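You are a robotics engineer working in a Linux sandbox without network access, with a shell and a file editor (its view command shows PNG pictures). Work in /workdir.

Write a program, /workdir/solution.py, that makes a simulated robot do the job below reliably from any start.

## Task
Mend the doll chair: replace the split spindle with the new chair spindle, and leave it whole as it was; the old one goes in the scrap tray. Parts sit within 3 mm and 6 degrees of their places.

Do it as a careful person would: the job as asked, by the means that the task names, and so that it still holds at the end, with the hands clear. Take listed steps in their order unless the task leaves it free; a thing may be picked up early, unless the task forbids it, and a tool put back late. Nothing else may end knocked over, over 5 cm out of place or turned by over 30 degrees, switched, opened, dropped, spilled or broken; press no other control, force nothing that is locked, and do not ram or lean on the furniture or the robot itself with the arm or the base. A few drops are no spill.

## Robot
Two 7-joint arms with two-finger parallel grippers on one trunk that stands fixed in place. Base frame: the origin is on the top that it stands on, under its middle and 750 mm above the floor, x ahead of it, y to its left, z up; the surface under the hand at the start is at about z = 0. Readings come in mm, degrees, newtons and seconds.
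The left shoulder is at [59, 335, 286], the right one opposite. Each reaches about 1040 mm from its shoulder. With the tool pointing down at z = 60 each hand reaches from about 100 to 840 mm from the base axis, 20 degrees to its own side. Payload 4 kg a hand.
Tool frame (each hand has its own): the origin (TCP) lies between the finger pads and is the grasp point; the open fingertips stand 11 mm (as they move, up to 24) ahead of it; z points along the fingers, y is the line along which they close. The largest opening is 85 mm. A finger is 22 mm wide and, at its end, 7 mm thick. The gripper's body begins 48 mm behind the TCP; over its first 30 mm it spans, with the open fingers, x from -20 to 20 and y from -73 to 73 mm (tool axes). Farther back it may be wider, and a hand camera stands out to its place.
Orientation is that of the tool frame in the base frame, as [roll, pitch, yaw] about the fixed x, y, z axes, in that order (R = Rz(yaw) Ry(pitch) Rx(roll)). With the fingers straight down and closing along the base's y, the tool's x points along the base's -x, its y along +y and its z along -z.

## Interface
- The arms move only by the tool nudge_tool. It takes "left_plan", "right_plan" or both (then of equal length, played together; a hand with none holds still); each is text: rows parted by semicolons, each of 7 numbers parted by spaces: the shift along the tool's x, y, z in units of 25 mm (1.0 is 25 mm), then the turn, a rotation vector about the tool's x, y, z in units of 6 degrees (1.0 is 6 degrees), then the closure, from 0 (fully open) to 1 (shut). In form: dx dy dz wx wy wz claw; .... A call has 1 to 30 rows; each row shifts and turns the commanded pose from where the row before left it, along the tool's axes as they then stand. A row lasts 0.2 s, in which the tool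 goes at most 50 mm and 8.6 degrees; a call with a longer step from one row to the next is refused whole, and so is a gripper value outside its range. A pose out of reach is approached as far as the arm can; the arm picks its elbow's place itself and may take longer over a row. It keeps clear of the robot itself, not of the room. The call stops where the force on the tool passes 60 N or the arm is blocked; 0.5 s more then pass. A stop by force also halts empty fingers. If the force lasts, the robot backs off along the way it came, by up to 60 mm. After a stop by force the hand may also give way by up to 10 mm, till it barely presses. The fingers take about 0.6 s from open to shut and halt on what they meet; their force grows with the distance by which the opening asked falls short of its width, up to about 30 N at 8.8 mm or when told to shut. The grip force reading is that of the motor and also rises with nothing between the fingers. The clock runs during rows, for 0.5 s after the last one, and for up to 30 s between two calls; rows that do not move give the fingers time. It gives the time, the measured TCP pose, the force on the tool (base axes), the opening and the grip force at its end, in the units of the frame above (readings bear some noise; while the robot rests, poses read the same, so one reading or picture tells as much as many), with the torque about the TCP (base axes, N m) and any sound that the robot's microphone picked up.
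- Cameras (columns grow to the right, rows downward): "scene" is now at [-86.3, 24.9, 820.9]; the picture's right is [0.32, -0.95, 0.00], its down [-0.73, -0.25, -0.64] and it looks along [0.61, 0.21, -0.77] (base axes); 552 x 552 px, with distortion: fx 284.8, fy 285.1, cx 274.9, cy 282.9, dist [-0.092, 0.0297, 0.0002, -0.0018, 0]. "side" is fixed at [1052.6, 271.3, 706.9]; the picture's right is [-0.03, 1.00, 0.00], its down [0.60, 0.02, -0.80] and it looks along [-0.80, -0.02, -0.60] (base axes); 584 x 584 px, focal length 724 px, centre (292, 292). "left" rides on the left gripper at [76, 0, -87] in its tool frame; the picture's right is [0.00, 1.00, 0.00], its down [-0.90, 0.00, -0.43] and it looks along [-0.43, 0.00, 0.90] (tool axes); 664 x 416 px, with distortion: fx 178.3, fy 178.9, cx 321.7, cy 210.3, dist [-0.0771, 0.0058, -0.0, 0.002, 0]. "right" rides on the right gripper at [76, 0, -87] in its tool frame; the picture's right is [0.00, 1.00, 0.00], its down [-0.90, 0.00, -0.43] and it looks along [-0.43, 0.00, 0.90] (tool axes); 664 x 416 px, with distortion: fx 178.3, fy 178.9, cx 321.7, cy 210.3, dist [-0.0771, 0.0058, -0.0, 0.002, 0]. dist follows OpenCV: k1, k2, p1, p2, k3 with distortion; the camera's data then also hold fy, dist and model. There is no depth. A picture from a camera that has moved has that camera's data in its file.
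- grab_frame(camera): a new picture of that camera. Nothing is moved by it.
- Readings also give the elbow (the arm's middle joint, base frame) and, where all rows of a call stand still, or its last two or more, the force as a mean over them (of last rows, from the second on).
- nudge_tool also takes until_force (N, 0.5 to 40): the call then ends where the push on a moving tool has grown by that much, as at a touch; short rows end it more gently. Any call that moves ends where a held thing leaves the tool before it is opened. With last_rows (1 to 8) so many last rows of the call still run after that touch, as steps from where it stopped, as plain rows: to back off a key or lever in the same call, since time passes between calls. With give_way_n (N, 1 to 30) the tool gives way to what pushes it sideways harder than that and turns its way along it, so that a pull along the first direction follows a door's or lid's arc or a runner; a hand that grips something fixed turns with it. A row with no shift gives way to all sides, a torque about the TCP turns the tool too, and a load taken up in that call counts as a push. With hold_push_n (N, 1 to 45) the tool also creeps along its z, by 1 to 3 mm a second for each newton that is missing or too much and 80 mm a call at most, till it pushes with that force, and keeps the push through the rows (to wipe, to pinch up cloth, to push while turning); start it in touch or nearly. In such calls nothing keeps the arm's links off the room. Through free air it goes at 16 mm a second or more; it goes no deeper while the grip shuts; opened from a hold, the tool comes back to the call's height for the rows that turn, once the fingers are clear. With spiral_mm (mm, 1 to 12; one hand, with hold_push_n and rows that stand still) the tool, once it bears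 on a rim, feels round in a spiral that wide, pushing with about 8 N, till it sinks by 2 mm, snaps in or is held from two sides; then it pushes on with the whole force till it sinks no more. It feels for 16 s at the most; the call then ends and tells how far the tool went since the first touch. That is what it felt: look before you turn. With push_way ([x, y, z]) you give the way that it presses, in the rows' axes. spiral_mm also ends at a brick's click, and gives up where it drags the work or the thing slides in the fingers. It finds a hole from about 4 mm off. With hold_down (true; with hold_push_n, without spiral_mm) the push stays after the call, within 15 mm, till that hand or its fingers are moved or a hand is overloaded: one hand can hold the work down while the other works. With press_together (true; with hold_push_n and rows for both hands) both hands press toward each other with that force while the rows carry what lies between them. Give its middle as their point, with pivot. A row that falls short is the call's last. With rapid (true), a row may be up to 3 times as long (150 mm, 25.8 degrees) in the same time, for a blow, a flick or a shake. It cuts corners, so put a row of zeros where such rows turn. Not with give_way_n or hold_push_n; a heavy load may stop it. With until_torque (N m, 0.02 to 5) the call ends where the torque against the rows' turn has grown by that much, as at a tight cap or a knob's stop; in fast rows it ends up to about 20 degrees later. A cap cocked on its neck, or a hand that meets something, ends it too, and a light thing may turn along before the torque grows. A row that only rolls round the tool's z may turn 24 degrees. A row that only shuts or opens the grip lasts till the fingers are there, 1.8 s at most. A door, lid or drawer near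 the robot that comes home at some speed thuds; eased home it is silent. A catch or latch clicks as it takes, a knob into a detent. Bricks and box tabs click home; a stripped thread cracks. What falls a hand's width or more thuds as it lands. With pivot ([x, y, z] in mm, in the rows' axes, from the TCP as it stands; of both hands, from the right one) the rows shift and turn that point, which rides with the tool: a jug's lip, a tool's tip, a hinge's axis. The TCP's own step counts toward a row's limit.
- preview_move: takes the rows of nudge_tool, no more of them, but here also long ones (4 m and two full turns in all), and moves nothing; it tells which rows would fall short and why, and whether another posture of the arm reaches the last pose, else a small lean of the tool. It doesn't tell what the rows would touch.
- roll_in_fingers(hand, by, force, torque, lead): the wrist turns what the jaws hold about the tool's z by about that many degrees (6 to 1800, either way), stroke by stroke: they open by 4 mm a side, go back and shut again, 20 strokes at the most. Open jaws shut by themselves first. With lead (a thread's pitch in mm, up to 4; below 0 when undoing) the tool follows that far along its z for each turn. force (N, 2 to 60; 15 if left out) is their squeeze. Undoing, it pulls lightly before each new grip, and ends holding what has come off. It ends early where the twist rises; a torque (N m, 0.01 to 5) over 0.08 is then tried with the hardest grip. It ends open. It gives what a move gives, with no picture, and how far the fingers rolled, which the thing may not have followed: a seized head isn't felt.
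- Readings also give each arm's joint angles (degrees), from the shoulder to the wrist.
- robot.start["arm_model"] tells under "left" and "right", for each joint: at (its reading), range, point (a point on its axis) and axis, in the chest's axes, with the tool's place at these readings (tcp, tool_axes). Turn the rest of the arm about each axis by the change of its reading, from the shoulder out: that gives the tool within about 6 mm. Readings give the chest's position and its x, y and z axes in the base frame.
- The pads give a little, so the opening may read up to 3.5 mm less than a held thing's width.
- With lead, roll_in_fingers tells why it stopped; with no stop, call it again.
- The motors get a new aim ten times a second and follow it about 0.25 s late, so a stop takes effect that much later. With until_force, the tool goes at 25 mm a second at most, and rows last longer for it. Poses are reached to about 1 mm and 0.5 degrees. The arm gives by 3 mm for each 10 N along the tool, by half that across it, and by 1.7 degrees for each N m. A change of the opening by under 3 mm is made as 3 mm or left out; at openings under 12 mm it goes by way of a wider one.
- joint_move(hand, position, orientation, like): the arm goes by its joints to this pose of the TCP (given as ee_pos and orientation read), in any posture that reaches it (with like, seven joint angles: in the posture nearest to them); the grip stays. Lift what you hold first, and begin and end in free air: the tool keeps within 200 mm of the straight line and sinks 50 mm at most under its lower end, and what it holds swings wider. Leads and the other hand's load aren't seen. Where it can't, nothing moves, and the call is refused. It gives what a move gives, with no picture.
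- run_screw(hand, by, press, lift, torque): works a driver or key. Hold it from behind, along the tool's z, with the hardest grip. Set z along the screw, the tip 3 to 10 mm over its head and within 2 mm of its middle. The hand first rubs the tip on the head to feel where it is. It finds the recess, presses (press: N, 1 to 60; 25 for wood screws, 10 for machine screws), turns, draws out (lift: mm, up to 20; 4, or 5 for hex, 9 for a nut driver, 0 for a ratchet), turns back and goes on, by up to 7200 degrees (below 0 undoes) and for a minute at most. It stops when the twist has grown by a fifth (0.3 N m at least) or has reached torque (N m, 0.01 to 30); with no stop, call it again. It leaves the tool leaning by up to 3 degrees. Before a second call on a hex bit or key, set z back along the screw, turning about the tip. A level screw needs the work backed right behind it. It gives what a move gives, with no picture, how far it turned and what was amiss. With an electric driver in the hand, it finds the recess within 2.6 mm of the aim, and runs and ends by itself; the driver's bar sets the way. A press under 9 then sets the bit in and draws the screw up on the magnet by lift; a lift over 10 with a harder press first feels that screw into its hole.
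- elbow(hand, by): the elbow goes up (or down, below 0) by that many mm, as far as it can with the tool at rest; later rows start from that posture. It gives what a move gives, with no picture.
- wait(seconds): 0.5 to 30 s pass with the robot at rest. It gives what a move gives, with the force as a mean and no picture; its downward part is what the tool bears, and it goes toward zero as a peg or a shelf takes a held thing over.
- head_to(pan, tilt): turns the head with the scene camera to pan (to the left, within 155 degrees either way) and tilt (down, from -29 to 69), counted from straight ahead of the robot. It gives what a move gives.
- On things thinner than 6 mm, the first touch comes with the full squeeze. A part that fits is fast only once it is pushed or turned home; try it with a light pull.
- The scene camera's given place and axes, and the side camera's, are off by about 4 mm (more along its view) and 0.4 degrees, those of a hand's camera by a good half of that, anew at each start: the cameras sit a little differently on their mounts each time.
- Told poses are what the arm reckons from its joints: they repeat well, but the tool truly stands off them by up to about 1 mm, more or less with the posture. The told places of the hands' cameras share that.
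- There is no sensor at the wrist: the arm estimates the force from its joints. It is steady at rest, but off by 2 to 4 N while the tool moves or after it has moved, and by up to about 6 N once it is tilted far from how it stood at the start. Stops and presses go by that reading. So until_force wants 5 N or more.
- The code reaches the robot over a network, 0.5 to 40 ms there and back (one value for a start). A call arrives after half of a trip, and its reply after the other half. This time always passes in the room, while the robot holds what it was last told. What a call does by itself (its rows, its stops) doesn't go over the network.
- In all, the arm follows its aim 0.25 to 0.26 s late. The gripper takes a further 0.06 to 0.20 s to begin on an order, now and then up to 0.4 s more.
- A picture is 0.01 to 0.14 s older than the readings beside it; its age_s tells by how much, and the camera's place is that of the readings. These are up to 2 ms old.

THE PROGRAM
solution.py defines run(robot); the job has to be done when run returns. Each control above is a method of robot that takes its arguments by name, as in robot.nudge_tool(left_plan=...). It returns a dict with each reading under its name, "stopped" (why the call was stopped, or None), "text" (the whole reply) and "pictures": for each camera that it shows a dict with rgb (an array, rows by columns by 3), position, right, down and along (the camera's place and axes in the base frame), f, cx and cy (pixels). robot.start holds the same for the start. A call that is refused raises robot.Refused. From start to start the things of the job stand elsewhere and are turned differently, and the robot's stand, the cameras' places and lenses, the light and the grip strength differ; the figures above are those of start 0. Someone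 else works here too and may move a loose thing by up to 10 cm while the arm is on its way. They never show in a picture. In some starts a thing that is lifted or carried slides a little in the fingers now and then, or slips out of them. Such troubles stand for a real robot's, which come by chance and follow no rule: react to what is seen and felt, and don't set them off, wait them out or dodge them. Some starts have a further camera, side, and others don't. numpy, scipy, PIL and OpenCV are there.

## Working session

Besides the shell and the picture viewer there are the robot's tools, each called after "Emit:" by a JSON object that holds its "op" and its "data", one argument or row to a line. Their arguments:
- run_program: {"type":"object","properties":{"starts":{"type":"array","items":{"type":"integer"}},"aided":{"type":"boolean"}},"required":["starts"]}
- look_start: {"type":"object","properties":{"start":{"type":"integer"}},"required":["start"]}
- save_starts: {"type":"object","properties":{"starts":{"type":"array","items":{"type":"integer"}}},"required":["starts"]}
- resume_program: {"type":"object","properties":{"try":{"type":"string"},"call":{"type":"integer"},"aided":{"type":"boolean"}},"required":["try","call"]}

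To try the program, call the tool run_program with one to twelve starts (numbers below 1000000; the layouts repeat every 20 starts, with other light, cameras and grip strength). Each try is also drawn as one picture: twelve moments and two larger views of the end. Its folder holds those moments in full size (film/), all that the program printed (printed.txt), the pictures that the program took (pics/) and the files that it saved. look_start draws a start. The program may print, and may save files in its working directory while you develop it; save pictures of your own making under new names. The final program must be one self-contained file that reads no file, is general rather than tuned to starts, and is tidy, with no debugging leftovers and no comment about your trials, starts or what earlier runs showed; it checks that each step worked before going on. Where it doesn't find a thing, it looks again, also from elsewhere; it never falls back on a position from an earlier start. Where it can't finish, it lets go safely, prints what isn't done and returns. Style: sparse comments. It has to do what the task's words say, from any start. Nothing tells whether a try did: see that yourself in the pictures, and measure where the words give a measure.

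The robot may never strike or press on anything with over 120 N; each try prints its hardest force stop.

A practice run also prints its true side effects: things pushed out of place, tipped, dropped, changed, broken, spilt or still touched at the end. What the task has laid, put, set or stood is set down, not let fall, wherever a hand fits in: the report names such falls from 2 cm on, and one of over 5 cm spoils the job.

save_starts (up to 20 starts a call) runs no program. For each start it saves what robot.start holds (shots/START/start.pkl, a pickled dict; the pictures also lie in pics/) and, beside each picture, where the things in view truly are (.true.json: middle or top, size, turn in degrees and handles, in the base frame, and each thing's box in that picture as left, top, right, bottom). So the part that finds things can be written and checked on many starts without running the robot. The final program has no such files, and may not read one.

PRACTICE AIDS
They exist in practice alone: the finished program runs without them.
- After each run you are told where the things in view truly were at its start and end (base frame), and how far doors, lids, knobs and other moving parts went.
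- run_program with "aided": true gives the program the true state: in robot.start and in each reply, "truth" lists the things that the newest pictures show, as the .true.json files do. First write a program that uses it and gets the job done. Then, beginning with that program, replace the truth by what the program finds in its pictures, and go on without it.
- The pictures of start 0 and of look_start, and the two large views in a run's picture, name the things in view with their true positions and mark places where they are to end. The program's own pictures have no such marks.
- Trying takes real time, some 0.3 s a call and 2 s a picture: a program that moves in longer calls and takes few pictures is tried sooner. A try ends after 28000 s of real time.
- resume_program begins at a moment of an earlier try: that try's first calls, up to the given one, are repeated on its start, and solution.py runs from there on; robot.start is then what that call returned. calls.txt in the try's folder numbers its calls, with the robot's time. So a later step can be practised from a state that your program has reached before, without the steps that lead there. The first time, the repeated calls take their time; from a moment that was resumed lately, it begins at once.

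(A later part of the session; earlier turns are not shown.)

```bash
cd /workdir/dev; cat 50_scene.py
```

```text
CAMERA = np.array([76.0, 0.0, -87.0])
RIGHT_REST = Pose([400, -190, 430], aimed(20))
WORK_AREA = SHOULDERS["left"] * [1, 1, 0] + 400 * flat(22)


class Scene:
    """The robot, the things of the job as last measured, and the ways of measuring them."""

    def __init__(self, robot):
        self.robot, self.readings = robot, dict(robot.start)
        self.left, self.right = (Arm(robot, side, self.readings) for side in ("left", "right"))
        self.mount, self.table, self.first_views, self.first_bodies = Pose(), None, [], []
        self.chair = chair = Thing("chair", (SEAT, upright(0, -50, 95.5)),
                                   *[(POST, upright(u, 0, 173)) for u in (-60, 60)],
                                   *[(SPINDLE, upright(u, 0, 154)) for u in (-30, 30)])
        self.tray = Thing("scrap tray", (TRAY, upright(0, 0, 15)))
        self.holder = Thing("spindle holder", (HOLDER, upright(0, 0, 10)), (HOLDER_TOP, upright(0, 0, 19.2)))
        self.bottle = Thing("oil bottle", *BOTTLE)
        self.fixtures = [self.chair, self.tray, self.holder, self.bottle]

        self.finials = []
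        for side in (-1, 1):
            peg = Site(chair, (side * 60, 0, 242.5), ALL_ROUND, depth=12)
            park = Site(chair, (side * 45, -71, SEAT_TOP + 11.5), ALL_ROUND, tolerance=(8, 8, 6))
            self.finials.append(Part("finial", FINIAL, 20, 38, FINIAL_GRASPS, peg, peg, park))
            self.finials[-1].fast = True
        top = Site(chair, (0, 0, 218), ALL_ROUND[:1], depth=38, hover=12)
        park = Site(chair, (0, -102, SEAT_TOP + 13), ALL_ROUND[:1], tolerance=(12, 8, 6), hover=30)
        self.rail = Part("crest rail", RAIL, 20, 36, RAIL_GRASPS, top, top, park)
        self.socket = Site(chair, (0, 0, 154), [spin("z", yaw) for yaw in range(30, 360, 60)], depth=12)
        laid = [spin("z", yaw + skew) @ spin("y", 84) @ spin("z", roll)
                for yaw in (90, -90) for skew in (0, 12, -12) for roll in (0, 180)]
        scrap = Site(self.tray, (0, 0, 20), laid, tolerance=(36, 30, 15), hover=100)
        stand = Site(self.holder, (0, 0, 71), ALL_ROUND, depth=12)
        self.split = Part("split spindle", SPLIT, 12, 20, SPLIT_GRASPS, self.socket, scrap, scrap)
        self.new = Part("new spindle", SPINDLE, 12, 22, NEW_GRASPS, stand, self.socket, stand)
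        self.parts = [*self.finials, self.rail, self.split, self.new]
        self.beside_socket = Site(chair, (0, -18, SEAT_TOP + 63), self.socket.stances, hover=20)
        self.new.likely, self.split.likely, self.split.sure = 0.12, 0.11, 0.14
        self.rail.likely, self.rail.sure, self.bottle.sure = 0.4, 0.45, 0.16

    @property
    def things(self):
        """All whose place is known."""
        every = self.fixtures + self.parts
        return [thing for thing in every if not any(other.lost and thing.rides(other) for other in every)]

    @property
    def held(self):
        return next((part for part in self.parts if part.carrier is self.left), None)

    def bodies(self, but=None):
        things = [thing for thing in self.things if thing is not self.held and not thing.rides(but)]
        legs = [(LEGS, self.chair.pose @ upright(0, -50, 44))] * (self.chair in things)
        return [body for thing in things for body in thing.bodies()] + legs

    def room(self, but=None, arm=None):
        """A function that tells how far spheres keep from the table, the things and the given arm."""
        bodies = [(shape, pose.inv()) for shape, pose in self.bodies(but)]
        others = arm.balls() if arm else None

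        def free(balls):
            points = balls[..., :3]
            nearest = np.min([points[..., 2]] + [shape.distance(into(points)) for shape, into in bodies], 0)
            return np.minimum(np.min(nearest - balls[..., 3], -1), clearance(balls, others) if arm else np.inf)
        return free

    def go(self, goal):
        """Take the left hand, with what it holds, to a pose."""
        left, room = self.left, self.room(arm=self.right)
        cargo = placed(self.held.local, self.held.shape.balls()) if self.held else np.zeros((0, 4))
        if angle(left.aim.R[:, 2], goal.R[:, 2]) > 20:
            left.travel(left.within_reach(left.aim, (400, 430)), room, cargo)
            left.swing(left.within_reach(goal, (400, 430)))
        left.travel(goal, room, cargo)

    def look(self):
        self.readings.update(self.robot.wait(seconds=0.5))
        self.check_grip()
        picture = self.robot.grab_frame(camera="left")["pictures"]["left"]
        view = View(picture, (self.left.pose, self.left.opening), self.right.balls(), self.mount)
        view.balance(self.table, self.bodies())
        self.table = view.table
        return view

    def check_grip(self):
        part = self.held
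        if part and self.left.opening < part.width / 2:
            part.put(part.pose)
            part.lost = True
            raise Trouble(f"the {part.name} slipped out of the fingers")

    def spread(self, thing):
        """How far a thing may have strayed since it was last measured."""
        if thing is self.held:
            return np.array([2.0, 0.7, 0.5 if thing.shape.round else 1.5, 0.5, thing.shape.half.max() / 25, 0.3])
        if thing in self.parts and thing.site and thing.site.depth:
            return np.array([0.7, 0.7, 0.3, 0.5, 0.5, 0.2])
        return sliding(thing.pose, 4.0)

    def measure(self, *things):
        """Measure things in a new picture. Gives those that don't show where they were."""
        views, missing = [self.look()], []
        before = [thing.local for thing in things]
        fit(views, self.things, {thing: self.spread(thing) for thing in things}, (4, 2.5, 1.5))
        for thing, local in zip(things, before):
            if thing is self.held:
                self.measure_held(views, local)
            elif support(views, self.things, thing) < thing.likely:
                thing.local = local
                missing.append(thing)
        return missing

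    def confirm(self, *things):
        """Measure things, and search for the first that isn't where it was."""
        for thing in self.measure(*things)[:1]:
            if thing in self.parts:
                self.seek(thing)
            else:
                self.find(thing, [])

    def measure_held(self, views, local):
        """Try whether the held part has slid or swung further than a plain fit follows.

        On a slim part a slide along the fingers looks like one across them, so that is left to touch.
        """
        part = self.held
        tries = [(support(views, self.things, part) + 0.05 * (not part.slid), part.local)]
        depths = [0] if part.shape.round else range(-10, 16, 5)
        swings = [0] if part in self.finials else range(-6, 7, 3)
        if tries[0][0] < part.sure + 0.25:
            for x, z, swing in itertools.product(range(-12, 13, 4), depths, swings):
                part.local = Pose([x, 0, z], spin("y", swing)) @ local
                fit(views, self.things, {part: self.spread(part)}, (3, 1.5))
                tries.append((support(views, self.things, part) - norm([x, z, swing]) / 400, part.local))
        part.local = max(tries, key=lambda entry: entry[0])[1]
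        part.slid |= part.local.gap(local)[0] > 2.5

    def tour(self, tools):
        """Look from each of these poses that the hand can get to."""
        for tool in tools:
            if clearance(self.left.balls(tool, WIDEST), self.right.balls()) > 15:
                with contextlib.suppress(NoWay):
                    self.go(tool)
                    yield self.look()

    def vantages(self, middle):
        """Poses from which the table round middle is seen."""
        left = self.left
        for aside, out in (-22, 0), (22, 0), (0, 130), (0, -130), (-55, 0), (55, 0):
            heading = np.clip(left.heading(middle) + aside, -40, 120)
            radius = norm((middle - left.shoulder)[:2]) - 70 + out
            yield left.within_reach(Pose(left.shoulder + max(radius, 150) * flat(heading), aimed(heading, 10)), [470])

    def close_ups(self, part):
        """Two poses from which a part is seen from nearby, from unlike sides."""
        room, spot = self.room(but=part, arm=self.right), part.pose.p
        tools = [Pose(spot + height * UP + aside * flat(heading), aimed(heading))
                 for height in (100, 150, 220, 300) for aside in (0, 50) for heading in range(0, 360, 30)]
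        tools = [tool for tool in tools if self.left.slack(tool) > 5 and room(placed(tool, hand_balls(40))) > 12
                 and room(chain(tool(CAMERA), spot + 10 * UP, 3)) > -2]
        for _ in range(2):
            if tools:
                best = min(tools, key=lambda tool: norm(tool.p - spot) + self.left.aim.gap(tool)[1] / 10)
                tools = [tool for tool in tools if tool.gap(best)[1] > 140]
                yield best

    def guesses(self, views, thing, middle, reach):
        """Poses worth a closer check, best first, each with its contrast and what the thing would rest on."""
        others, found = self.bodies(thing), []
        if thing not in self.parts:
            thing.put(Pose())
            bodies = [body for other in self.things if other.rides(thing) for body in other.bodies()]
            step = 4 if thing in (self.chair, self.tray) else 3
            return [(*guess, None) for guess in sweep(views, bodies, others, middle, reach, step, 4)]
        room = self.room(but=thing)
        tops = [(None, 0.0, Pose(middle), [reach, reach]),
                (self.chair, SEAT_TOP, self.chair.pose @ upright(0, -50), SEAT.half[:2]),
                (self.tray, TRAY_FLOOR, self.tray.pose, TRAY.half[:2])]
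        for carrier, floor, centre, half in tops:
            for rest in thing.rests(floor):
                odds = 0.7 if 5 < rest.lean < 85 else 1.0
                for contrast, spot in sweep(views, [(thing.shape, rest)], others, centre.p,
                                            max(half) + thing.shape.half.max(), 2.5, 6):
                    pose = spot @ rest
                    core = placed(pose, thing.shape.balls()) * [1, 1, 1, 0]
                    inside = np.all(np.abs(centre.inv()(pose.p)[:2]) < half) and norm((pose.p - middle)[:2]) < reach
                    if inside and room(core) > 0 and any(view.sees(core[:, :3], others).mean() > 0.6 for view in views):
                        found.append((odds * contrast, pose, carrier))
        return sorted(found, key=lambda guess: norm((guess[1].p - middle)[:2]) / 700 * (thing in self.finials) - guess[0])

    def best_fit(self, views, thing, middle, reach, head_start=0.0):
        """The support, carrier and pose of a thing's best match. Its present pose, if any, may have a head start."""
        before = thing.carrier, thing.local, thing.lost
        starts = [(head_start, thing.pose, thing.carrier)] * (not thing.lost)
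        thing.lost, tries = False, [(0.0, *before[:2])]
        starts += [(0.0, pose, carrier) for _, pose, carrier in self.guesses(views, thing, middle, reach)[:4]]
        slim, room = thing in (self.split, self.new), self.room(but=thing)
        for bonus, start, carrier in starts:
            for pose in thing.variants(start):
                thing.put(pose, carrier)
                spread = np.hypot(sliding(pose, 8.0), slim * np.array([2, 2, 0, 2, 2, 0]))
                fit(views, self.things, {thing: spread}, (4, 3, 2, 1.5))
                if not slim or room(placed(thing.pose, chain(-30 * UP, 30 * UP, 4))) > 0:
                    tries.append((support(views, self.things, thing) + bonus, carrier, thing.local))
        thing.carrier, thing.local, thing.lost = before
        return max(tries, key=lambda entry: entry[0])

    def detect(self, views, thing, middle, reach):
        """Put a fixture where the pictures bear it out best, if they do so well enough."""
        score, *place = self.best_fit(views, thing, middle, reach, thing.sure - thing.likely)
        if score >= thing.sure:
            thing.carrier, thing.local, thing.lost = *place, False
        return score >= thing.sure

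    def find(self, thing, views):
        """Search for a fixture in the given pictures, then in more from other places, nearby first."""
        middle, reach = (WORK_AREA, 500) if thing.lost else (thing.pose.p, 140)
        if len(views) > 1 and self.detect(views, thing, middle, reach):
            return
        for count, view in enumerate(self.tour(self.vantages(middle))):
            views.append(view)
            if count and self.detect(views, thing, middle, min(reach + 80 * (count - 1), 500)):
                return
        raise NotFound(f"the {thing.name} was not found")

    def leads(self, part):
        """Where a missing part may be: where it was, in a site near there, where the first pictures have changed."""
        middle, changes, tried = part.pose.p, [], []
        if not part.lost:
            yield part.pose, part.carrier
        for site in dict.fromkeys(part.sites):
            vacant = all(other.site is not site for other in self.parts)
            if site.depth and vacant and norm((site.pose().p - middle)[:2]) < 100:
                yield site.pose(), site.carrier
        moved = [other for other in self.parts if other.site is not other.origin]
        moved = ([(other.shape, other.origin.pose()) for other in moved]
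                 + [(other.shape, other.pose) for other in moved if other is not part])
        for batch in self.first_views[:2], self.first_views[2:]:
            for old in batch:
                self.left.grip(old.grip[1])
                changes += [Change(view, old, self.first_bodies, moved) for view in self.tour([old.grip[0]])]
            self.left.grip(40)
            for contrast, pose, carrier in self.guesses(changes, part, middle, 350):
                if contrast > 0.15 and len(tried) <= len(changes) and all(norm(pose.p - spot) > 45 for spot in tried):
                    tried.append(pose.p)
                    yield pose, carrier

    def seek(self, part):
        """Search for a part. One that shows clearly nowhere else is taken to be where it was last felt."""
        before, clear = (part.carrier, part.local, part.lost), part.sure + 0.1
        found = [(part.sure if part.lost else clear, *before)]
        for pose, carrier in self.leads(part):
            head_start = clear - part.likely if len(found) == 1 and not part.lost else 0.0
            part.put(pose, carrier)
            part.lost = False
            views = list(self.tour(self.close_ups(part)))
            score, *place = self.best_fit(views, part, pose.p, 25, head_start) if views else (0.0, *before[:2])
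            score -= 0.03 * sum(norm(failed.p - pose.p) < 80 for failed in part.failed_grips)
            found.append((score, *place, False))
            part.carrier, part.local, part.lost = before
            if score > clear:
                break
        _, part.carrier, part.local, part.lost = max(found, key=lambda entry: entry[0])
        if part.lost:
            raise NotFound(f"the {part.name} was not found")
        part.site = next((site for site in part.sites if site.holds(part.pose)), None)

    def survey(self):
        """Find the chair, the camera's true seat on the hand, the tray and the new spindle."""
        left, chair = self.left, self.chair
        self.right.claw = 1.0
        self.right.move(RIGHT_REST)
        for thing in self.fixtures:
            thing.lost = True
        views = []
        self.find(chair, views)
        left.grip(40)
        for turn in (110, 0, -110):
            heading = left.heading(chair.pose.p) + turn
            self.go(left.within_reach(Pose(chair.pose([0, -20, 0]) - 45 * flat(heading), aimed(heading)), [320]))
            views.append(self.look())
        fit(views, self.things, {chair: sliding(chair.pose, 10)}, (8, 5, 3, 2, 1.5, 1.5), np.repeat([2.0, 0.3], 3))
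        if min(support([view], self.things, chair) for view in views[-3:]) < chair.sure:
            raise Trouble("the pictures of the chair don't agree")
        self.mount = views[0].told.inv() @ views[0].camera
        self.spot_split(views)
        for thing in self.tray, self.holder:
            self.find(thing, views)
        self.detect(views, self.bottle, WORK_AREA, 550)
        self.first_views, self.first_bodies = views, self.bodies()

    def spot_split(self, views):
        """The split spindle is the darkest of the three."""
        places, lightness = (-30, 0, 30), []
        for u in places:
            points = self.chair.pose([[u, 0, z] for z in range(120, 190, 4)])
            others = [body for body in self.bodies() if norm(body[1].p - self.chair.pose([u, 0, 154])) > 10]
            tones = [view.sample(view.tone, view.project(points[view.sees(points, others)])) - view.table
                     for view in views]
            lightness.append(np.vstack(tones).mean() if any(map(len, tones)) else np.inf)
        split = places[np.argmin(lightness)]
        self.chair.pieces[3:] = [(SPINDLE, upright(u, 0, 154)) for u in places if u != split]
        self.socket.point = (split, 0, 154)
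        self.split.local = Pose(self.socket.point)
```

```bash
cd /workdir/dev; cat 60_job.py
```

```text
class Job(Scene):
    def merit(self, tool, part, room, rise, opening):
        """How good a tool pose is for gripping or letting go; below 0 it touches or is out of reach."""
        slack = min(self.left.slack(pose) for pose in (tool, backed(tool, BACK), tool.moved(rise * UP)))
        if slack < -5:
            return 20 * slack
        free = room(placed(tool, hand_balls(opening)))
        ends = room(placed(tool, finger_ends(opening)))
        faults = min(free, 0) + min(slack, 0) + min(ends - 1, 0)
        merit = 10 + min(free, 20) + min(slack, 40) / 2 + 20 * faults - self.left.aim.gap(tool)[1] / 40
        merit -= 25 * sum(max(tool.gap(failed)) < 20 for failed in part.failed_grips)
        # From the chair's front the pale spindle shows against the table, not against the pale seat.
        return merit - 12 * (part is self.new) * tool.R[:, 0] @ self.chair.pose.R[:, 1]

    def best_stance(self, part, stances, grasp, rise, opening=None):
        room = self.room(but=part, arm=self.right)
        return max(((self.merit(stance @ grasp, part, room, rise, opening or part.opening), stance) for stance in stances),
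                   key=lambda entry: entry[0])

    def approach(self, aim, *things):
        """Go to the pose that aim() gives, measure things from there and make up for the difference."""
        goal, part = aim(), self.held
        stops = [(goal, things)]
        far = norm((goal.p - self.left.aim.p)[:2]) > 140 and goal.lean < 20
        if things[0] is self.chair and (far or part is self.new):
            height = CHAIR_TOP + 20 + (part.local.p[2] + part.shape.half[2] if part else 25)
            above = self.left.within_reach(goal, [max(height, goal.p[2] + 20)])
            stops = [(above, things), (goal, things[:1] if part is self.new else things)]
        for stop, measured in stops:
            self.go(stop)
            self.confirm(*measured)
            distance, turn = aim().gap(goal)
            if distance > 15 or turn > 12:
                raise Trouble(f"the {things[-1].name} or what bears it has moved")
        if self.left.aim.gap(goal)[0] > 5:
            self.go(aim())

    def seize(self, part, stance, grasp, opening=None):
        """Close the fingers on a part."""
        left, site, opening = self.left, part.site, opening or part.opening
        part.put(stance, part.carrier)
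        left.heard.clear()
        left.grip(opening)
        self.approach(lambda: backed(part.pose @ grasp, BACK), *filter(None, (part.carrier, part)))
        if part.site is not site:
            raise Trouble(f"the {part.name} is not where it was")
        left.grip(opening)
        tool = part.pose @ grasp
        left.settle(backed(tool, BACK - 8), 1.0)
        astray = not site
        if not left.feel(tool, 9, 4) or left.pose.gap(tool)[0] < 3:
            left.settle(tool)
            left.grip(0)
            if abs(left.opening - part.width) < 3:
                part.carrier, part.local, part.site, part.slid = left, grasp.inv(), None, False
                return
            astray |= left.opening < part.width / 2
            left.grip(opening)
        if astray:
            part.failed_grips.append(tool)
            part.site, part.lost = None, True
        left.move(backed(left.pose, BACK), 20)
        raise Trouble(f"the {part.name} could not be gripped")

    def release(self, part, site, pose):
        self.left.grip(part.opening)
        part.put(pose, site.carrier)
        part.site = site
        self.left.move(backed(self.left.aim, BACK), 20)
        if self.left.heard:
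            part.fast = self.left.heard[-1] == "snap"

    def take(self, part, site):
        """Grip a part in a way that also suits the site it goes to, and lift it clear."""
        options = []
        for (grasp, flaw), spare in itertools.product(part.grasps, [0] if part.site else [0, 16]):
            here, stance = self.best_stance(part, part.stances(), grasp, part.rise, part.opening + spare)
            there, _ = self.best_stance(part, map(site.pose, site.stances), grasp, site.depth + site.hover)
            options.append((here + there + 3 * min(here, there, 0) - flaw + spare, min(here, there), stance, grasp, spare))
        _, merit, stance, grasp, spare = max(options, key=lambda entry: entry[0])
        if merit < -40:
            raise Trouble(f"the {part.name} lies where it can't be taken")
        was = part.site
        self.seize(part, stance, grasp, part.opening + spare)
        start, lying = self.left.aim, part.pose
        stuck = "snap" in self.left.heard or self.left.feel(start.moved(part.rise * UP), 12, 4)
        seated = bool(was and was.depth)
        chair_gone = self.measure(*[self.chair] * (seated and not part.slim), part)
        if seated and (stuck or chair_gone):
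            self.check_grip()
            self.left.feel(start, 8, 2)
            self.release(part, was, lying)
            part.fast = part in self.finials
            raise Trouble(f"the {part.name} does not come free")
        part.slid |= part is self.new and not was

    def bring(self, part, site):
        """Carry the held part to just above a site. Gives the tool's pose that would set it there."""
        hover = site.depth + site.hover
        stance = self.best_stance(part, map(site.pose, site.stances), part.local.inv(), hover)[1]
        place = site.carrier.pose.inv() @ stance

        def aim():
            return site.carrier.pose @ place @ part.local.inv()

        self.approach(lambda: aim().moved(hover * UP), site.carrier, part)
        if site.depth and part.slid:
            raise Trouble(f"the {part.name} has slid in the fingers")
        self.left.move(aim().moved(hover * UP))
        return aim()

    def touch_down(self, goal, hover):
        """Lower the held part onto a level top. Tells how much earlier than expected it met it."""
        left = self.left
        left.settle(goal.moved(min(hover, 30) * UP), 1.0)
        left.feel(goal.moved(-12 * UP), 7, 1.5)
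        self.check_grip()
        early = left.pose.p[2] - goal.p[2]
        if early > 16:
            left.move(goal.moved(hover * UP), 10)
            raise Trouble(f"something is in the way of the {self.held.name}")
        return early

    def gauge(self, part, site):
        """Feel how far the held part stands out of the fingers."""
        goal = self.bring(part, site)
        early = self.touch_down(goal, site.hover)
        part.put(part.pose.moved(-early * UP), self.left)
        part.slid = False
        self.left.move(self.left.pose.moved(site.hover * UP), 10)

    def put(self, part, site):
        """Set the held part down at a site and let go."""
        goal = self.bring(part, site)
        pose = goal @ part.local
        if site.depth:
            self.thread(part, goal, site.depth)
        else:
            self.touch_down(goal, site.hover)
        if part in self.finials and site is part.home:
            self.snap()
        if site.carrier is self.tray:
            pose = upright(*pose.p[:2], 0, bearing(pose.R[:, 2])) @ part.rests(TRAY_FLOOR)[0]
        self.release(part, site, pose)
        if part in self.measure(site.carrier, part):
            self.seek(part)

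    def thread(self, part, goal, depth):
        """Lower the held part into its hole or onto its pegs, trying a few places round the aim."""
        left = self.left
        for peck in PECKS[:1] + PECKS[1 + part.misses % 3 * 4:][:4]:
            tool = goal.moved(spin("z", goal.yaw) @ [*peck, 0])
            left.settle(tool.moved((depth + 6) * UP), 0.4)
            left.feel(tool.moved(-5 * UP), 7, 1.5 if depth > 20 else 1.0)
            self.check_grip()
            height = left.pose.p[2] - goal.p[2]
            if height < 4.5:
                return
            left.move(left.pose.moved(max(depth + 6 - height, 5) * UP), 10)
            if height > depth + 4:
                break
        part.misses, part.slid = part.misses + 1, True
        raise Trouble(f"the {part.name} does not go into its place")

    def snap(self):
        """Push the held finial home on its peg."""
        left = self.left
        start = left.pose
        for force in (20, 35):
            if "snap" in left.heard:
                break
            left.feel(start.moved(-force * 0.8 * UP), force, 1.0)
        left.move(left.pose.moved(0.5 * UP))

    @contextlib.contextmanager
    def hand_on_chair(self, finials):
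        """Bring the right hand onto the chair and away again. Gives stances to take the finials in."""
        left, right, chair = self.left, self.right, self.chair
        heading = left.heading(chair.pose.p)
        aside = chair.pose.p - 70 * flat(heading) + 50 * flat(heading + 90)
        self.go(left.within_reach(Pose(aside, aimed(heading)), [340]))
        for hold, stances in plan_hold(left, right, chair.pose, self.room(), finials)[:12]:
            near = backed(hold.moved(40 * UP), 110)
            way = [Pose([*backed(near, 40).p[:2], max(340, near.p[2])], hold.R), near, hold.moved(25 * UP)]
            if right.can_pass(*way, hold):
                break
        else:
            raise Trouble("the right hand can't reach the chair")
        planned, passed = chair.pose, [RIGHT_REST]
        try:
            for stop in way:
                if stop is way[-1]:
                    self.confirm(chair)
                    if max(chair.pose.gap(planned)) > 4:
                        raise Trouble("the chair has moved")
                right.move(stop)
                passed.append(stop)
            right.settle(hold.moved(4 * UP), 1.0)
            yield [planned.inv() @ stance for stance in stances]
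        finally:
            right.strain(passed.pop(), 10)
            for stop in reversed(passed):
                right.move(stop)

    def press(self, force, unloaded):
        """Sink the right hand till it pushes that hard. Its aim goes inward, as the arm gives outward."""
        right = self.right
        for _ in range(10):
            if (right.force - unloaded)[2] > force:
                return
            right.strain(right.aim.moved(-5 * UP - 1.2 * flat(right.heading(right.aim.p))), 1.5)
        raise Trouble("the right hand does not bear on the chair")

    def loosen(self):
        """Pop the finials while the chair is held down, and leave them loose on their pegs."""
        left, finials = self.left, [finial for finial in self.finials if finial.fast]
        with self.hand_on_chair(finials) as stances:
            unloaded = self.right.force
            self.press(15, unloaded)
            for finial, stance in zip(finials, stances):
                self.seize(finial, self.chair.pose @ stance, FINIAL_GRASPS[0][0])
                start, slack = left.aim, left.force
                for lift in range(2, 20, 2):
                    if lift == 10:
                        self.press(30, unloaded)
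                    left.strain(start.moved(lift * UP), 1.0)
                    if "pop" in left.heard or (left.pose.p[2] - start.p[2] > 7 and (slack - left.force)[2] < 5):
                        finial.fast = False
                        break
                self.check_grip()
                left.feel(start.moved((0 if finial.fast else 4.5) * UP), 7, 1.0)
                self.release(finial, finial.home, (self.chair.pose @ stance).moved(1.5 * UP))
                if finial.fast:
                    raise Trouble("a finial does not come off")

    def next_move(self):
        """The part to move next and where to, or None when all are in place."""
        finials = sorted(self.finials, key=lambda finial: finial is not self.held)
        if self.new.site is self.socket:
            moves = [(part, part.home) for part in (self.split, self.rail, *finials)]
        else:
            moves = [(part, part.park) for part in (*finials, self.rail, self.split)] + [(self.new, self.socket)]
        for part, site in moves:
            if part.site is not site or (part in finials and site is part.home and not part.fast):
                return part, part.park if part in finials and part.local.lean > 25 else site
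        return None

    def step(self, part, site):
        if part.lost:
            self.seek(part)
        elif part is self.held and part is self.new and part.slid:
            self.gauge(part, self.beside_socket)
        elif part is self.held:
            self.put(part, part.park if part.slid else site)
        elif part.site is site:
            grasp = FINIAL_GRASPS[0][0]
            stance = self.best_stance(part, part.stances(), grasp, 0)[1]
            self.seize(part, stance, grasp)
            self.snap()
            self.release(part, site, stance)
            if not part.fast:
                raise Trouble("a finial does not snap on")
        elif any(finial.fast for finial in self.finials) and site is part.park and part is not self.split:
            self.loosen()
        else:
            self.take(part, site)

    def recover(self):
        """Lift the hand away from what it ran into, and see where the chair stands now."""
        self.left.feel(self.left.aim.moved(40 * UP), 12, 4)
        self.find(self.chair, [])

    def mend(self):
        """Work till all is in place or too much has gone wrong."""
        chores, troubles = [self.survey], 0
        for _ in range(80):
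            try:
                if chores:
                    chores[0]()
                    chores.pop(0)
                elif move := self.next_move():
                    self.step(*move)
                else:
                    return
            except (Trouble, self.robot.Refused) as trouble:
                print("Trouble:", trouble)
                troubles += getattr(trouble, "weight", 1)
                if troubles > 14:
                    return
                if isinstance(trouble, Bump) and not chores:
                    chores.append(self.recover)
                with contextlib.suppress(Trouble):
                    self.check_grip()

    def withdraw(self):
        """Set down whatever is still held, and lift the hands clear."""
        left, part = self.left, self.held
        with contextlib.suppress(Trouble, self.robot.Refused):
            if part:
                self.put(part, part.park)
        with contextlib.suppress(Trouble, self.robot.Refused):
            if self.held:
                self.go(left.within_reach(Pose(self.tray.pose.p, left.aim.R), [300]))
                left.feel(left.aim.moved(-left.aim.p[2] * UP), 7, 3)
                left.grip(part.opening)
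                part.put(part.pose)
                left.move(backed(left.aim, BACK), 20)
            self.go(left.within_reach(left.aim, [400]))

    def report(self):
        for part in self.parts:
            if part.site is not part.home:
                print(f"Not done: the {part.name} is not in its place.")
            elif part in self.finials and not part.fast:
                print("Not done: a finial is not snapped on.")


def run(robot):
    job = Job(robot)
    job.mend()
    job.withdraw()
    job.report()
```

```bash
cd /workdir/dev; cat 90_dev.py 95_x.py; echo ------; cat f2.py; echo ------; cat lib.py; echo -----; cat g5.py; echo ----; cat sm.py; echo ----; cat d4.py
```

```text
import pickle, builtins, time, traceback
_print = builtins.print
def log(*a):
    with open('log.txt', 'a') as f: _print(*a, file=f)
def print(*a):
    _print(*a); log('!!', *a)
np.set_printoptions(precision=1, suppress=True, linewidth=200)
TRUE = {'finial': 'walnut finial', 'new spindle': 'chair spindle', 'chair': 'doll chair'}
class Spy:
    def __init__(self, robot):
        self.r, self.start, self.Refused, self.truth, self.pic, self.n = robot, robot.start, robot.Refused, [], None, 0
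    def __getattr__(self, name):
        def call(**k):
            self.n += 1
            try: r = getattr(self.r, name)(**k)
            except self.Refused as e:
                log('      # refused', name, e); raise
            if name == 'grab_frame': self.truth, self.pic = r.get('truth') or [], r['pictures']['left']
            else:
                tail = [x for x in r['text'].split('\n') if not re.match(r'(t:|left_|right_|chest|head pan|left joints|right joints|stops so|every row)', x)]
                if tail: log('      #', self.n, r.get('t'), name[:5], ' | '.join(tail).replace('the force on the tool changed by as much as was asked', 'touch').split('; the commanded')[0][:200])
            return r
        return call
class Dev(Job):
    shots = []
    def state(self):
        every = [self.chair, self.tray, self.holder, *self.parts, self.bottle]
        return [(t.local.p, t.local.R, 'left' if t.carrier is self.left else every.index(t.carrier) if t.carrier else None, t.lost,
                 t.sites.index(t.site) if getattr(t, 'site', None) else None) for t in every]
    def look(self):
        v = super().look()
        self.shots.append(dict(tag=self.tag, pic=self.robot.pic, truth=self.robot.truth, state=self.state(), mount=(self.mount.p, self.mount.R), table=v.table, n=self.robot.n,
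                               readings={k: x for k, x in self.readings.items() if k.startswith(('left', 'right'))}))
        self.view = v
        return v
    def error(self, t):
        p = t.pose([0, -50, 122] if t is self.chair else [0, 0, 15] if t is self.tray else [0, 0, 10] if t is self.holder else [0, 0, 45] if t is self.bottle else [0, 0, 0])
        c = [np.array(x['centre']) - p for x in self.robot.truth if x['name'] == TRUE.get(t.name, t.name) and 'centre' in x]
        return min(c, key=norm) if c else ''
    def measure(self, *things, **kw):
        before = [t.pose if t is not self.held else t.local for t in things]; self.tag = 'confirm ' + ','.join(t.name for t in things)
        k = len(self.shots)
        try: return super().measure(*things, **kw)
        finally:
            if len(self.shots) > k:
                self.shots[k]['after'] = self.state(); self.shots[k]['things'] = [[self.chair, self.tray, self.holder, *self.parts, self.bottle].index(t) for t in things]
                log('   ', k, *[f"{t.name[:5]}{'*' * (t is self.held)} s{support([self.view], self.things, t):.2f} d{'%.1f/%.1f' % b.gap(t.pose if t is not self.held else t.local)} e{self.error(t)}" for t, b in zip(things, before)])
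    def seek(self, part):
        self.tag = 'seek ' + part.name; log('  seek', part.name, 'shot', len(self.shots)); super().seek(part)
    def guesses(self, views, thing, *a):
        g = super().guesses(views, thing, *a)
        if views and isinstance(views[0], Change):
            log('  leads', len(views), *[f'{c:.2f}{p.p.round()}' for c, p, _ in g[:4]], 'true', [(x['centre'], x.get('tilt'), self.chair.pose.inv()(x['centre']).round()) for x in self.robot.truth if x['name'] == TRUE.get(thing.name, thing.name) and (x['centre'][2] < 150 or thing is not self.new)])
        return g
    def detect(self, views, thing, *a):
        t0 = time.process_time(); ok = super().detect(views, thing, *a)
        log('  ? detect', thing.name, len(views), ok, ok and round(support(views, self.things, thing), 2), thing.pose.p, round(thing.pose.lean), 'e', self.error(thing), f'{time.process_time() - t0:.0f}s')
        return ok
    def best_fit(self, views, thing, *a):
        r = super().best_fit(views, thing, *a)
        if thing in self.parts:
            b = thing.carrier, thing.local; thing.carrier, thing.local = r[1:]
            log('  ? detect', thing.name, len(views), f'{r[0]:.2f}', thing.pose.p, round(thing.pose.lean), 'e', self.error(thing)); thing.carrier, thing.local = b
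        return r
    def step(self, part, site):
        log('step', self.robot.n, self.readings['t'], part.name, 'held' * (part is self.held), '->', site.point, 'w', self.left.opening, np.round(self.readings['left_joint angles']).astype(int))
        super().step(part, site)
    def press(self, force, unloaded):
        super().press(force, unloaded); log('  press', self.right.force - unloaded, self.right.pose.p)
def run(robot):
    job = Dev(Spy(robot)); job.tag = 'survey'
    try:
        hook(job); job.mend(); job.withdraw(); job.report()
    except Exception:
        log(traceback.format_exc()); raise
    finally:
        log('end', job.robot.n, job.readings['t'], 'cpu', round(time.process_time()), 'mount', job.mount.p); pickle.dump(job.shots, open('shots.pkl', 'wb'))
def hook(job):
    """drop parts on purpose, to try the recovery. DROPS: (name, number of the carry)"""
    if not DROPS: return
    rng = np.random.default_rng(int(abs(job.left.pose.p[0] * 1000 + job.right.pose.p[1] * 77)) + SEED)
    todo, play, seize, count, armed = list(DROPS), job.left.play, job.seize, {}, []
    def seizing(part, *a):
        seize(part, *a); armed.clear()
        if part.fast or (job.right.pose.p[2] < 300): return
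        count[part.name] = count.get(part.name, 0) + 1
        if todo and part.name == todo[0][0] and count[part.name] >= todo[0][1]: armed.append(job.left.pose.p)
    def cut(poses, **k):
        part = job.held
        far = [i for i, p in enumerate(poses) if armed and part and norm((p.p - armed[0])[:2]) > 6 and i and (part is not job.split or norm((p.p - job.tray.pose.p)[:2]) > 70)]
        if far and not k and len(poses) > 4:
            todo.pop(0); armed.clear()
            play(poses[:rng.choice(far) + 1]); job.left.grip(part.width + 14); job.left.grip(0)
            log('DROP', part.name, job.robot.n, part.pose.p, 'chair', job.chair.pose.inv()(part.pose.p)); job.check_grip()
        return play(poses, **k)
    job.left.play, job.seize = cut, seizing
DROPS, SEED = [], 0
DROPS, SEED = [('finial', 1), ('finial', 3), ('crest rail', 1), ('crest rail', 3)], 1
------
# kinematic dry run of the whole job (no vision): f2.py first step [jitter seed]
exec(open('lib.py').read())
import sys,time
class Kin:
    class Refused(Exception): pass
    def __init__(s,i): s.start=start(i); s.rows=0; s.worst=99
    def set(s,arm,pose):
        R={arm.side+'_ee_pos':pose.p,arm.side+'_orientation':Rotation.from_matrix(pose.R).as_euler('xyz',degrees=True),arm.side+'_elbow':arm.joints(pose)[0],arm.side+'_joint angles':arm.posture(pose),'stopped':None,'text':''}
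        return R
    def nudge_tool(s,left_plan=None,right_plan=None,until_force=0):
        J=s.J; arm=J.left if left_plan else J.right; pose=s.cmd.get(arm.side) or arm.pose
        for r in (left_plan or right_plan).split(';'):
            r=np.array(r.split(),float); assert norm(r[:3])*25<=50 and norm(r[3:6])*6<=8.6,r
            pose=pose.stepped(np.r_[r[:3]*25,r[3:6]*6]); s.rows+=1
            if arm is J.left and arm.slack(pose)<s.worst:
                import traceback; s.worst=arm.slack(pose); s.where=' '.join(f.name for f in traceback.extract_stack()[2:-2])+f' {pose.p.round()} lean {pose.lean:.0f} '+str(np.round(arm.posture(pose)))
        s.cmd[arm.side]=pose; R=s.set(arm,pose)
        near=min(J.parts,key=lambda p:norm(p.pose.p-pose.p)-40*(p.width<15 and pose.p[2]<215 and not J.rail.site is J.rail.home)) if not J.held else J.held
        R[arm.side+'_grip_width']=(s.target.width if arm is J.left else 0) if r[6]==1 else (1-r[6])*85.3
        R['text']='heard: snap' if until_force>15 else 'heard: pop' if sys._getframe(3).f_code.co_name=='loosen' and not until_force else ''
        return R
    def preview_move(s,**k): return dict(text='')
    def joint_move(s,hand,position,orientation,like):
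        s.cmd[hand]=Pose(position,Rotation.from_euler('xyz',orientation,degrees=True).as_matrix()); return s.set(s.J.left,s.cmd[hand])
class Dry(Job):
    def look(s): return None
    def measure(s,*a,**k): return []
    def press(s,*a): pass
    def seize(s,part,*a): s.robot.target=part; super().seize(part,*a)
    def find(s,thing,views):
        if thing is s.chair:
            for _ in zip(range(2),s.tour(s.vantages(WORK_AREA))): pass
        thing.put(s.true[thing.name]); thing.lost=False
    def detect(s,views,thing,*a): s.find(thing,views)
    def spot_split(s,v): pass
    def go(s,goal):
        room=s.room(arm=s.right); travel=s.left.travel
        super().go(goal)
def fit(*a,**k): pass
def support(*a): return 1
_cw=cheapest_way; LOG=[]
def cheapest_way(t,a,b):
    w=_cw(t,a,b)
    if w: LOG.append(max(t[c] for c in w[2:-2]) if len(w)>4 else 0)
    return w
class V: told=camera=Pose()
Dry.look=lambda s:V
rng=np.random.default_rng(int(sys.argv[3])) if len(sys.argv)>3 else None
for i in range(int(sys.argv[1]),20,int(sys.argv[2])):
    t0=time.time(); T=truth_of(i); C,t,h=layout(T); K=Kin(i); K.cmd={}; J=K.J=Dry(K); LOG.clear()
    b=[x for x in T if x['name']=='oil bottle']; b=b[0]['centre'] if b else (900,-300)
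    J.true={'chair':C,'scrap tray':upright(*t.p[:2],0,t.yaw),'spindle holder':upright(*h.p[:2],0,h.yaw),'oil bottle':upright(*b[:2])}
    if rng:
        k=['chair','scrap tray','spindle holder'][i%3]
        for _ in range(100):
            new=J.true[k].moved(flat(rng.uniform(0,360))*rng.uniform(40,100))@upright(0,0,0,rng.uniform(-20,20)); P={**J.true,k:new}
            ctr={n:(p([0,-50,0]) if n=='chair' else p.p) for n,p in P.items()}; rad={'chair':100,'scrap tray':75,'spindle holder':35,'oil bottle':20}
            if all(norm(ctr[k]-ctr[n])>rad[k]+rad[n] for n in P if n!=k): J.true[k]=new; break
    J.mend(); J.withdraw(); J.report()
    print(i,'rows',K.rows,'slack',round(K.worst,1),'tolls',np.sort(LOG)[-3:].round(),K.where if K.worst<-1 and 'vantages' not in K.where else '',J.true['chair'].p.round(),round(J.true['chair'].yaw),flush=True)
------
import os
for f in('10_geometry.py','20_vision.py','30_motion.py','40_plan.py','50_scene.py','60_job.py','overlay.py','data.py'): exec(open('/workdir/dev/'+f).read())
np.set_printoptions(precision=2,suppress=True,linewidth=200)
RUNS=sorted(glob.glob('/workdir/runs/015_start0')+glob.glob('/workdir/runs/016_*')+glob.glob('/workdir/runs/018_*'))
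def shots(run): return pickle.load(open(run+'/shots.pkl','rb'))
def lab(im,t):
    im=np.ascontiguousarray(im); cv2.putText(im,t,(4,14),0,.5,(255,255,0),1); return im
def track(run):
    """yield (shot, view, dict name->list of (shape,pose)) using the truth"""
    mem={}
    for s in shots(run):
        g={}
        for t in s['truth'] or []: g.setdefault(t['name'],[]).append(t)
        mem.update(g)
        if not all(k in mem for k in('doll chair','chair scrap')): continue
        c=mem['doll chair'][0]; C=upright(*c['centre'][:2],0,c['yaw'])@upright(0,50)
        W={'seat':[(SEAT,C@upright(0,-50,95.5))],'post':[(POST,C@upright(u,0,173)) for u in(-60,60)]}
        def P(t): return Pose(t['centre'],spin('z',t['yaw'])@(spin('y',90) if t.get('tilt',0)>60 else np.eye(3)))
        for n,sh in(('chair spindle',SPINDLE),('split spindle',SPLIT),('crest rail',RAIL),('walnut finial',FINIAL),('spindle holder',HOLDER)):
            W[n]=[(sh,P(t)) for t in g.get(n,[])]
        t=mem['chair scrap'][0]; W['tray']=[(TRAY,upright(*t['top'][:2],15,t['yaw']))]
        R=s['readings']; ra=Arm(None,'right',R)
        v=View(s['pic'],(pose_of(R,'left'),R['left_grip_width']),ra.balls())
        yield s,v,W,C
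def view_of(s,mount=None):
    R=s['readings']; return View(s['pic'],(pose_of(R,'left'),R['left_grip_width']),Arm(None,'right',R).balls(),mount)
def world():
    W={}
    W['chair']=c=Thing('chair',(SEAT,upright(0,-50,95.5)),*[(POST,upright(u,0,173)) for u in(-60,60)],*[(SPINDLE,upright(u,0,154)) for u in(-30,30)])
    W['tray']=Thing('tray',(TRAY,upright(0,0,15))); W['holder']=Thing('holder',(HOLDER,upright(0,0,10)),(HOLDER_TOP,upright(0,0,19.2)))
    for n,sh,car,p in(('split',SPLIT,c,(0,0,154)),('rail',RAIL,c,(0,0,218)),('f0',FINIAL,c,(-60,0,242.5)),('f1',FINIAL,c,(60,0,242.5)),('new',SPINDLE,W['holder'],(0,0,71))):
        W[n]=t=Thing(n,sh); t.carrier,t.local=car,upright(*p)
    return W
def known(W): return [t for t in W.values() if all(x.local is not None for x in W.values() if t.rides(x))]
def true_layout(T):
    g=lambda n:[t for t in T if t['name']==n]
    C,t,h=layout(T); 
    pts=[(C.inv()(x['centre']),x['centre']) for n in('chair spindle','split spindle','walnut finial','crest rail') for x in g(n) if x['centre'][2]>140]
    A=np.array([[30*round(l[0]/30),0] for l,p in pts]+[[0,-50]]); B=np.array([p[:2] for l,p in pts]+[g('doll chair')[0]['centre'][:2]])
    a,b=A-A.mean(0),B-B.mean(0); yaw=np.degrees(np.arctan2((a[:,0]*b[:,1]-a[:,1]*b[:,0]).sum(),(a*b).sum()))
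    yaw=C.yaw+np.clip(wrap(yaw-C.yaw),-.5,.5)
    return dict(chair=upright(*(B.mean(0)-spin('z',yaw)[:2,:2]@A.mean(0)),0,yaw),tray=upright(*t.p[:2],0,t.yaw),holder=upright(*h.p[:2],0,h.yaw))
def show(v,things,chosen,k=5,pad=14,reach=1.5,size=None):
    E=list(evidence(v,things,chosen,reach)); 
    if not E: return np.zeros((50,50,3),np.uint8)
    a=np.vstack([v.project(e[1]) for e in E]); x0,y0=np.maximum(a.min(0)-pad,0).astype(int); x1,y1=(a.max(0)+pad).astype(int)
    if size: k=min(size/(x1-x0),size/(y1-y0))
    im=cv2.resize((v.rgb-12).astype(np.uint8)[y0:y1,x0:x1],None,fx=k,fy=k,interpolation=cv2.INTER_CUBIC)
    for o,P,n,sh,su in E:
        for q,nn,d,w in zip(v.project(P),n,sh,su):
            f=lambda q:tuple(np.round((q-[x0,y0]+.5)*k-.5).astype(int).tolist())
            col=(0,200,0) if w>.5 else (0,0,255) if w>.2 else (255,0,255)
            cv2.circle(im,f(q),1,col,-1); 
            if w>.2: cv2.line(im,f(q),f(q+d*nn),col,1)
    return im
class Fake:
    def __init__(s,R): s.start=R
def scene_of(s,key='state'):
    """rebuild the Job and View of a dev shot"""
    j=Job(Fake(s['readings'])); every=[j.chair,j.tray,j.holder,*j.parts,j.bottle]
    for t,(p,R,c,lost,site) in zip(every,s.get(key) or s['state']):
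        t.local=Pose(p,R); t.carrier=j.left if c=='left' else None if c is None else every[c]; t.lost=lost
        if hasattr(t,'sites'): t.site=None if site is None else t.sites[site]
    j.mount=Pose(*s['mount']); v=view_of(s,j.mount); v.table=j.table=s['table']
    return j,v,every
-----
# offline survey check
exec(open('lib.py').read())
import sys,time
S=shots('/workdir/runs/'+sys.argv[1]); j,v,E=scene_of(S[5]); V=[]
for s in S[:5]:
    v=view_of(s,j.mount); v.table=s['table']; V.append(v)
for t in j.tray,j.holder,j.bottle:
    b=t.pose; t.lost=True; t0=time.time(); print(t.name,j.detect(V,t,WORK_AREA,500),t.pose.gap(b)[0],time.time()-t0)
----
"""summary of dev logs: sm.py 022"""
import sys,glob,re,numpy as np
for d in sorted(glob.glob(f'/workdir/runs/{sys.argv[1]}_*'),key=lambda d:int(d.split('start')[1])):
    try: L=open(d+'/log.txt').read().split('\n')
    except Exception as e: print(d,e); continue
    low={}; out=[]; touches=0; step=''
    for l in L+['step']:
        if l.startswith('step'):
            if touches>2: out.append(f'   {touches} touches in {step}')
            touches=0; step=l[:60]
        if '#' in l and 'touch' in l and 'snap' not in l: touches+=1
        elif l.startswith('!!') or 'Traceback' in l or 'Error' in l or ('? detect' in l and step) or ('#' in l and not re.search('pop|snap|touch',l)): out.append(l[:170])
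        for n,h,s,dd,da in re.findall(r'(\w[\w ]{3}\w)(\*?) s([\d.]+) d([\d.]+)/([\d.]+)',l):
            low[n+h]=min(low.get(n+h,9),float(s))
            if float(dd)>3 or float(da)>2.5: out.append(l[:170])
    print(d[-12:].split('_')[1],[l for l in L if l.startswith('end')][-1:],' '.join(f'{k[:3]}{"*"*(k[-1]=="*")}{v:.2f}'.replace('0.','.') for k,v in low.items()))
    prev=None
    for o in out[:int(sys.argv[2]) if len(sys.argv)>2 else 12]:
        if o!=prev: print('   ',o)
        prev=o
----
exec(open('lib.py').read())
import sys
ims=[]
for a in sys.argv[1:]:
    run,ks=a.split(':'); S=shots('/workdir/runs/'+run)
    for k in ks.split(','):
        ims.append(lab(cv2.resize(S[int(k)]['pic']['rgb'][:320,130:530],None,fx=1.1,fy=1.1),run[-2:]+':'+k))
sheet(ims,'d2.png',4)
```

```bash
cd /workdir/dev; ls /workdir/runs | tail -40; df -h /workdir | tail -1
```

```text
024_start42
024_start43
024_start44
024_start45
024_start46
024_start47
025_start43
025_start48
025_start49
025_start50
026_start43
026_start48
026_start51
026_start52
027_start43
027_start48
027_start51
027_start53
028_start43
028_start48
028_start51
028_start53
029_start54
029_start55
029_start56
029_start57
029_start58
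029_start59
029_start60
029_start61
029_start62
029_start63
029_start64
029_start65
030_start54
030_start55
030_start57
030_start60
030_start62
030_start64
/dev/vda        252G  6.4G   75G   8% /
```

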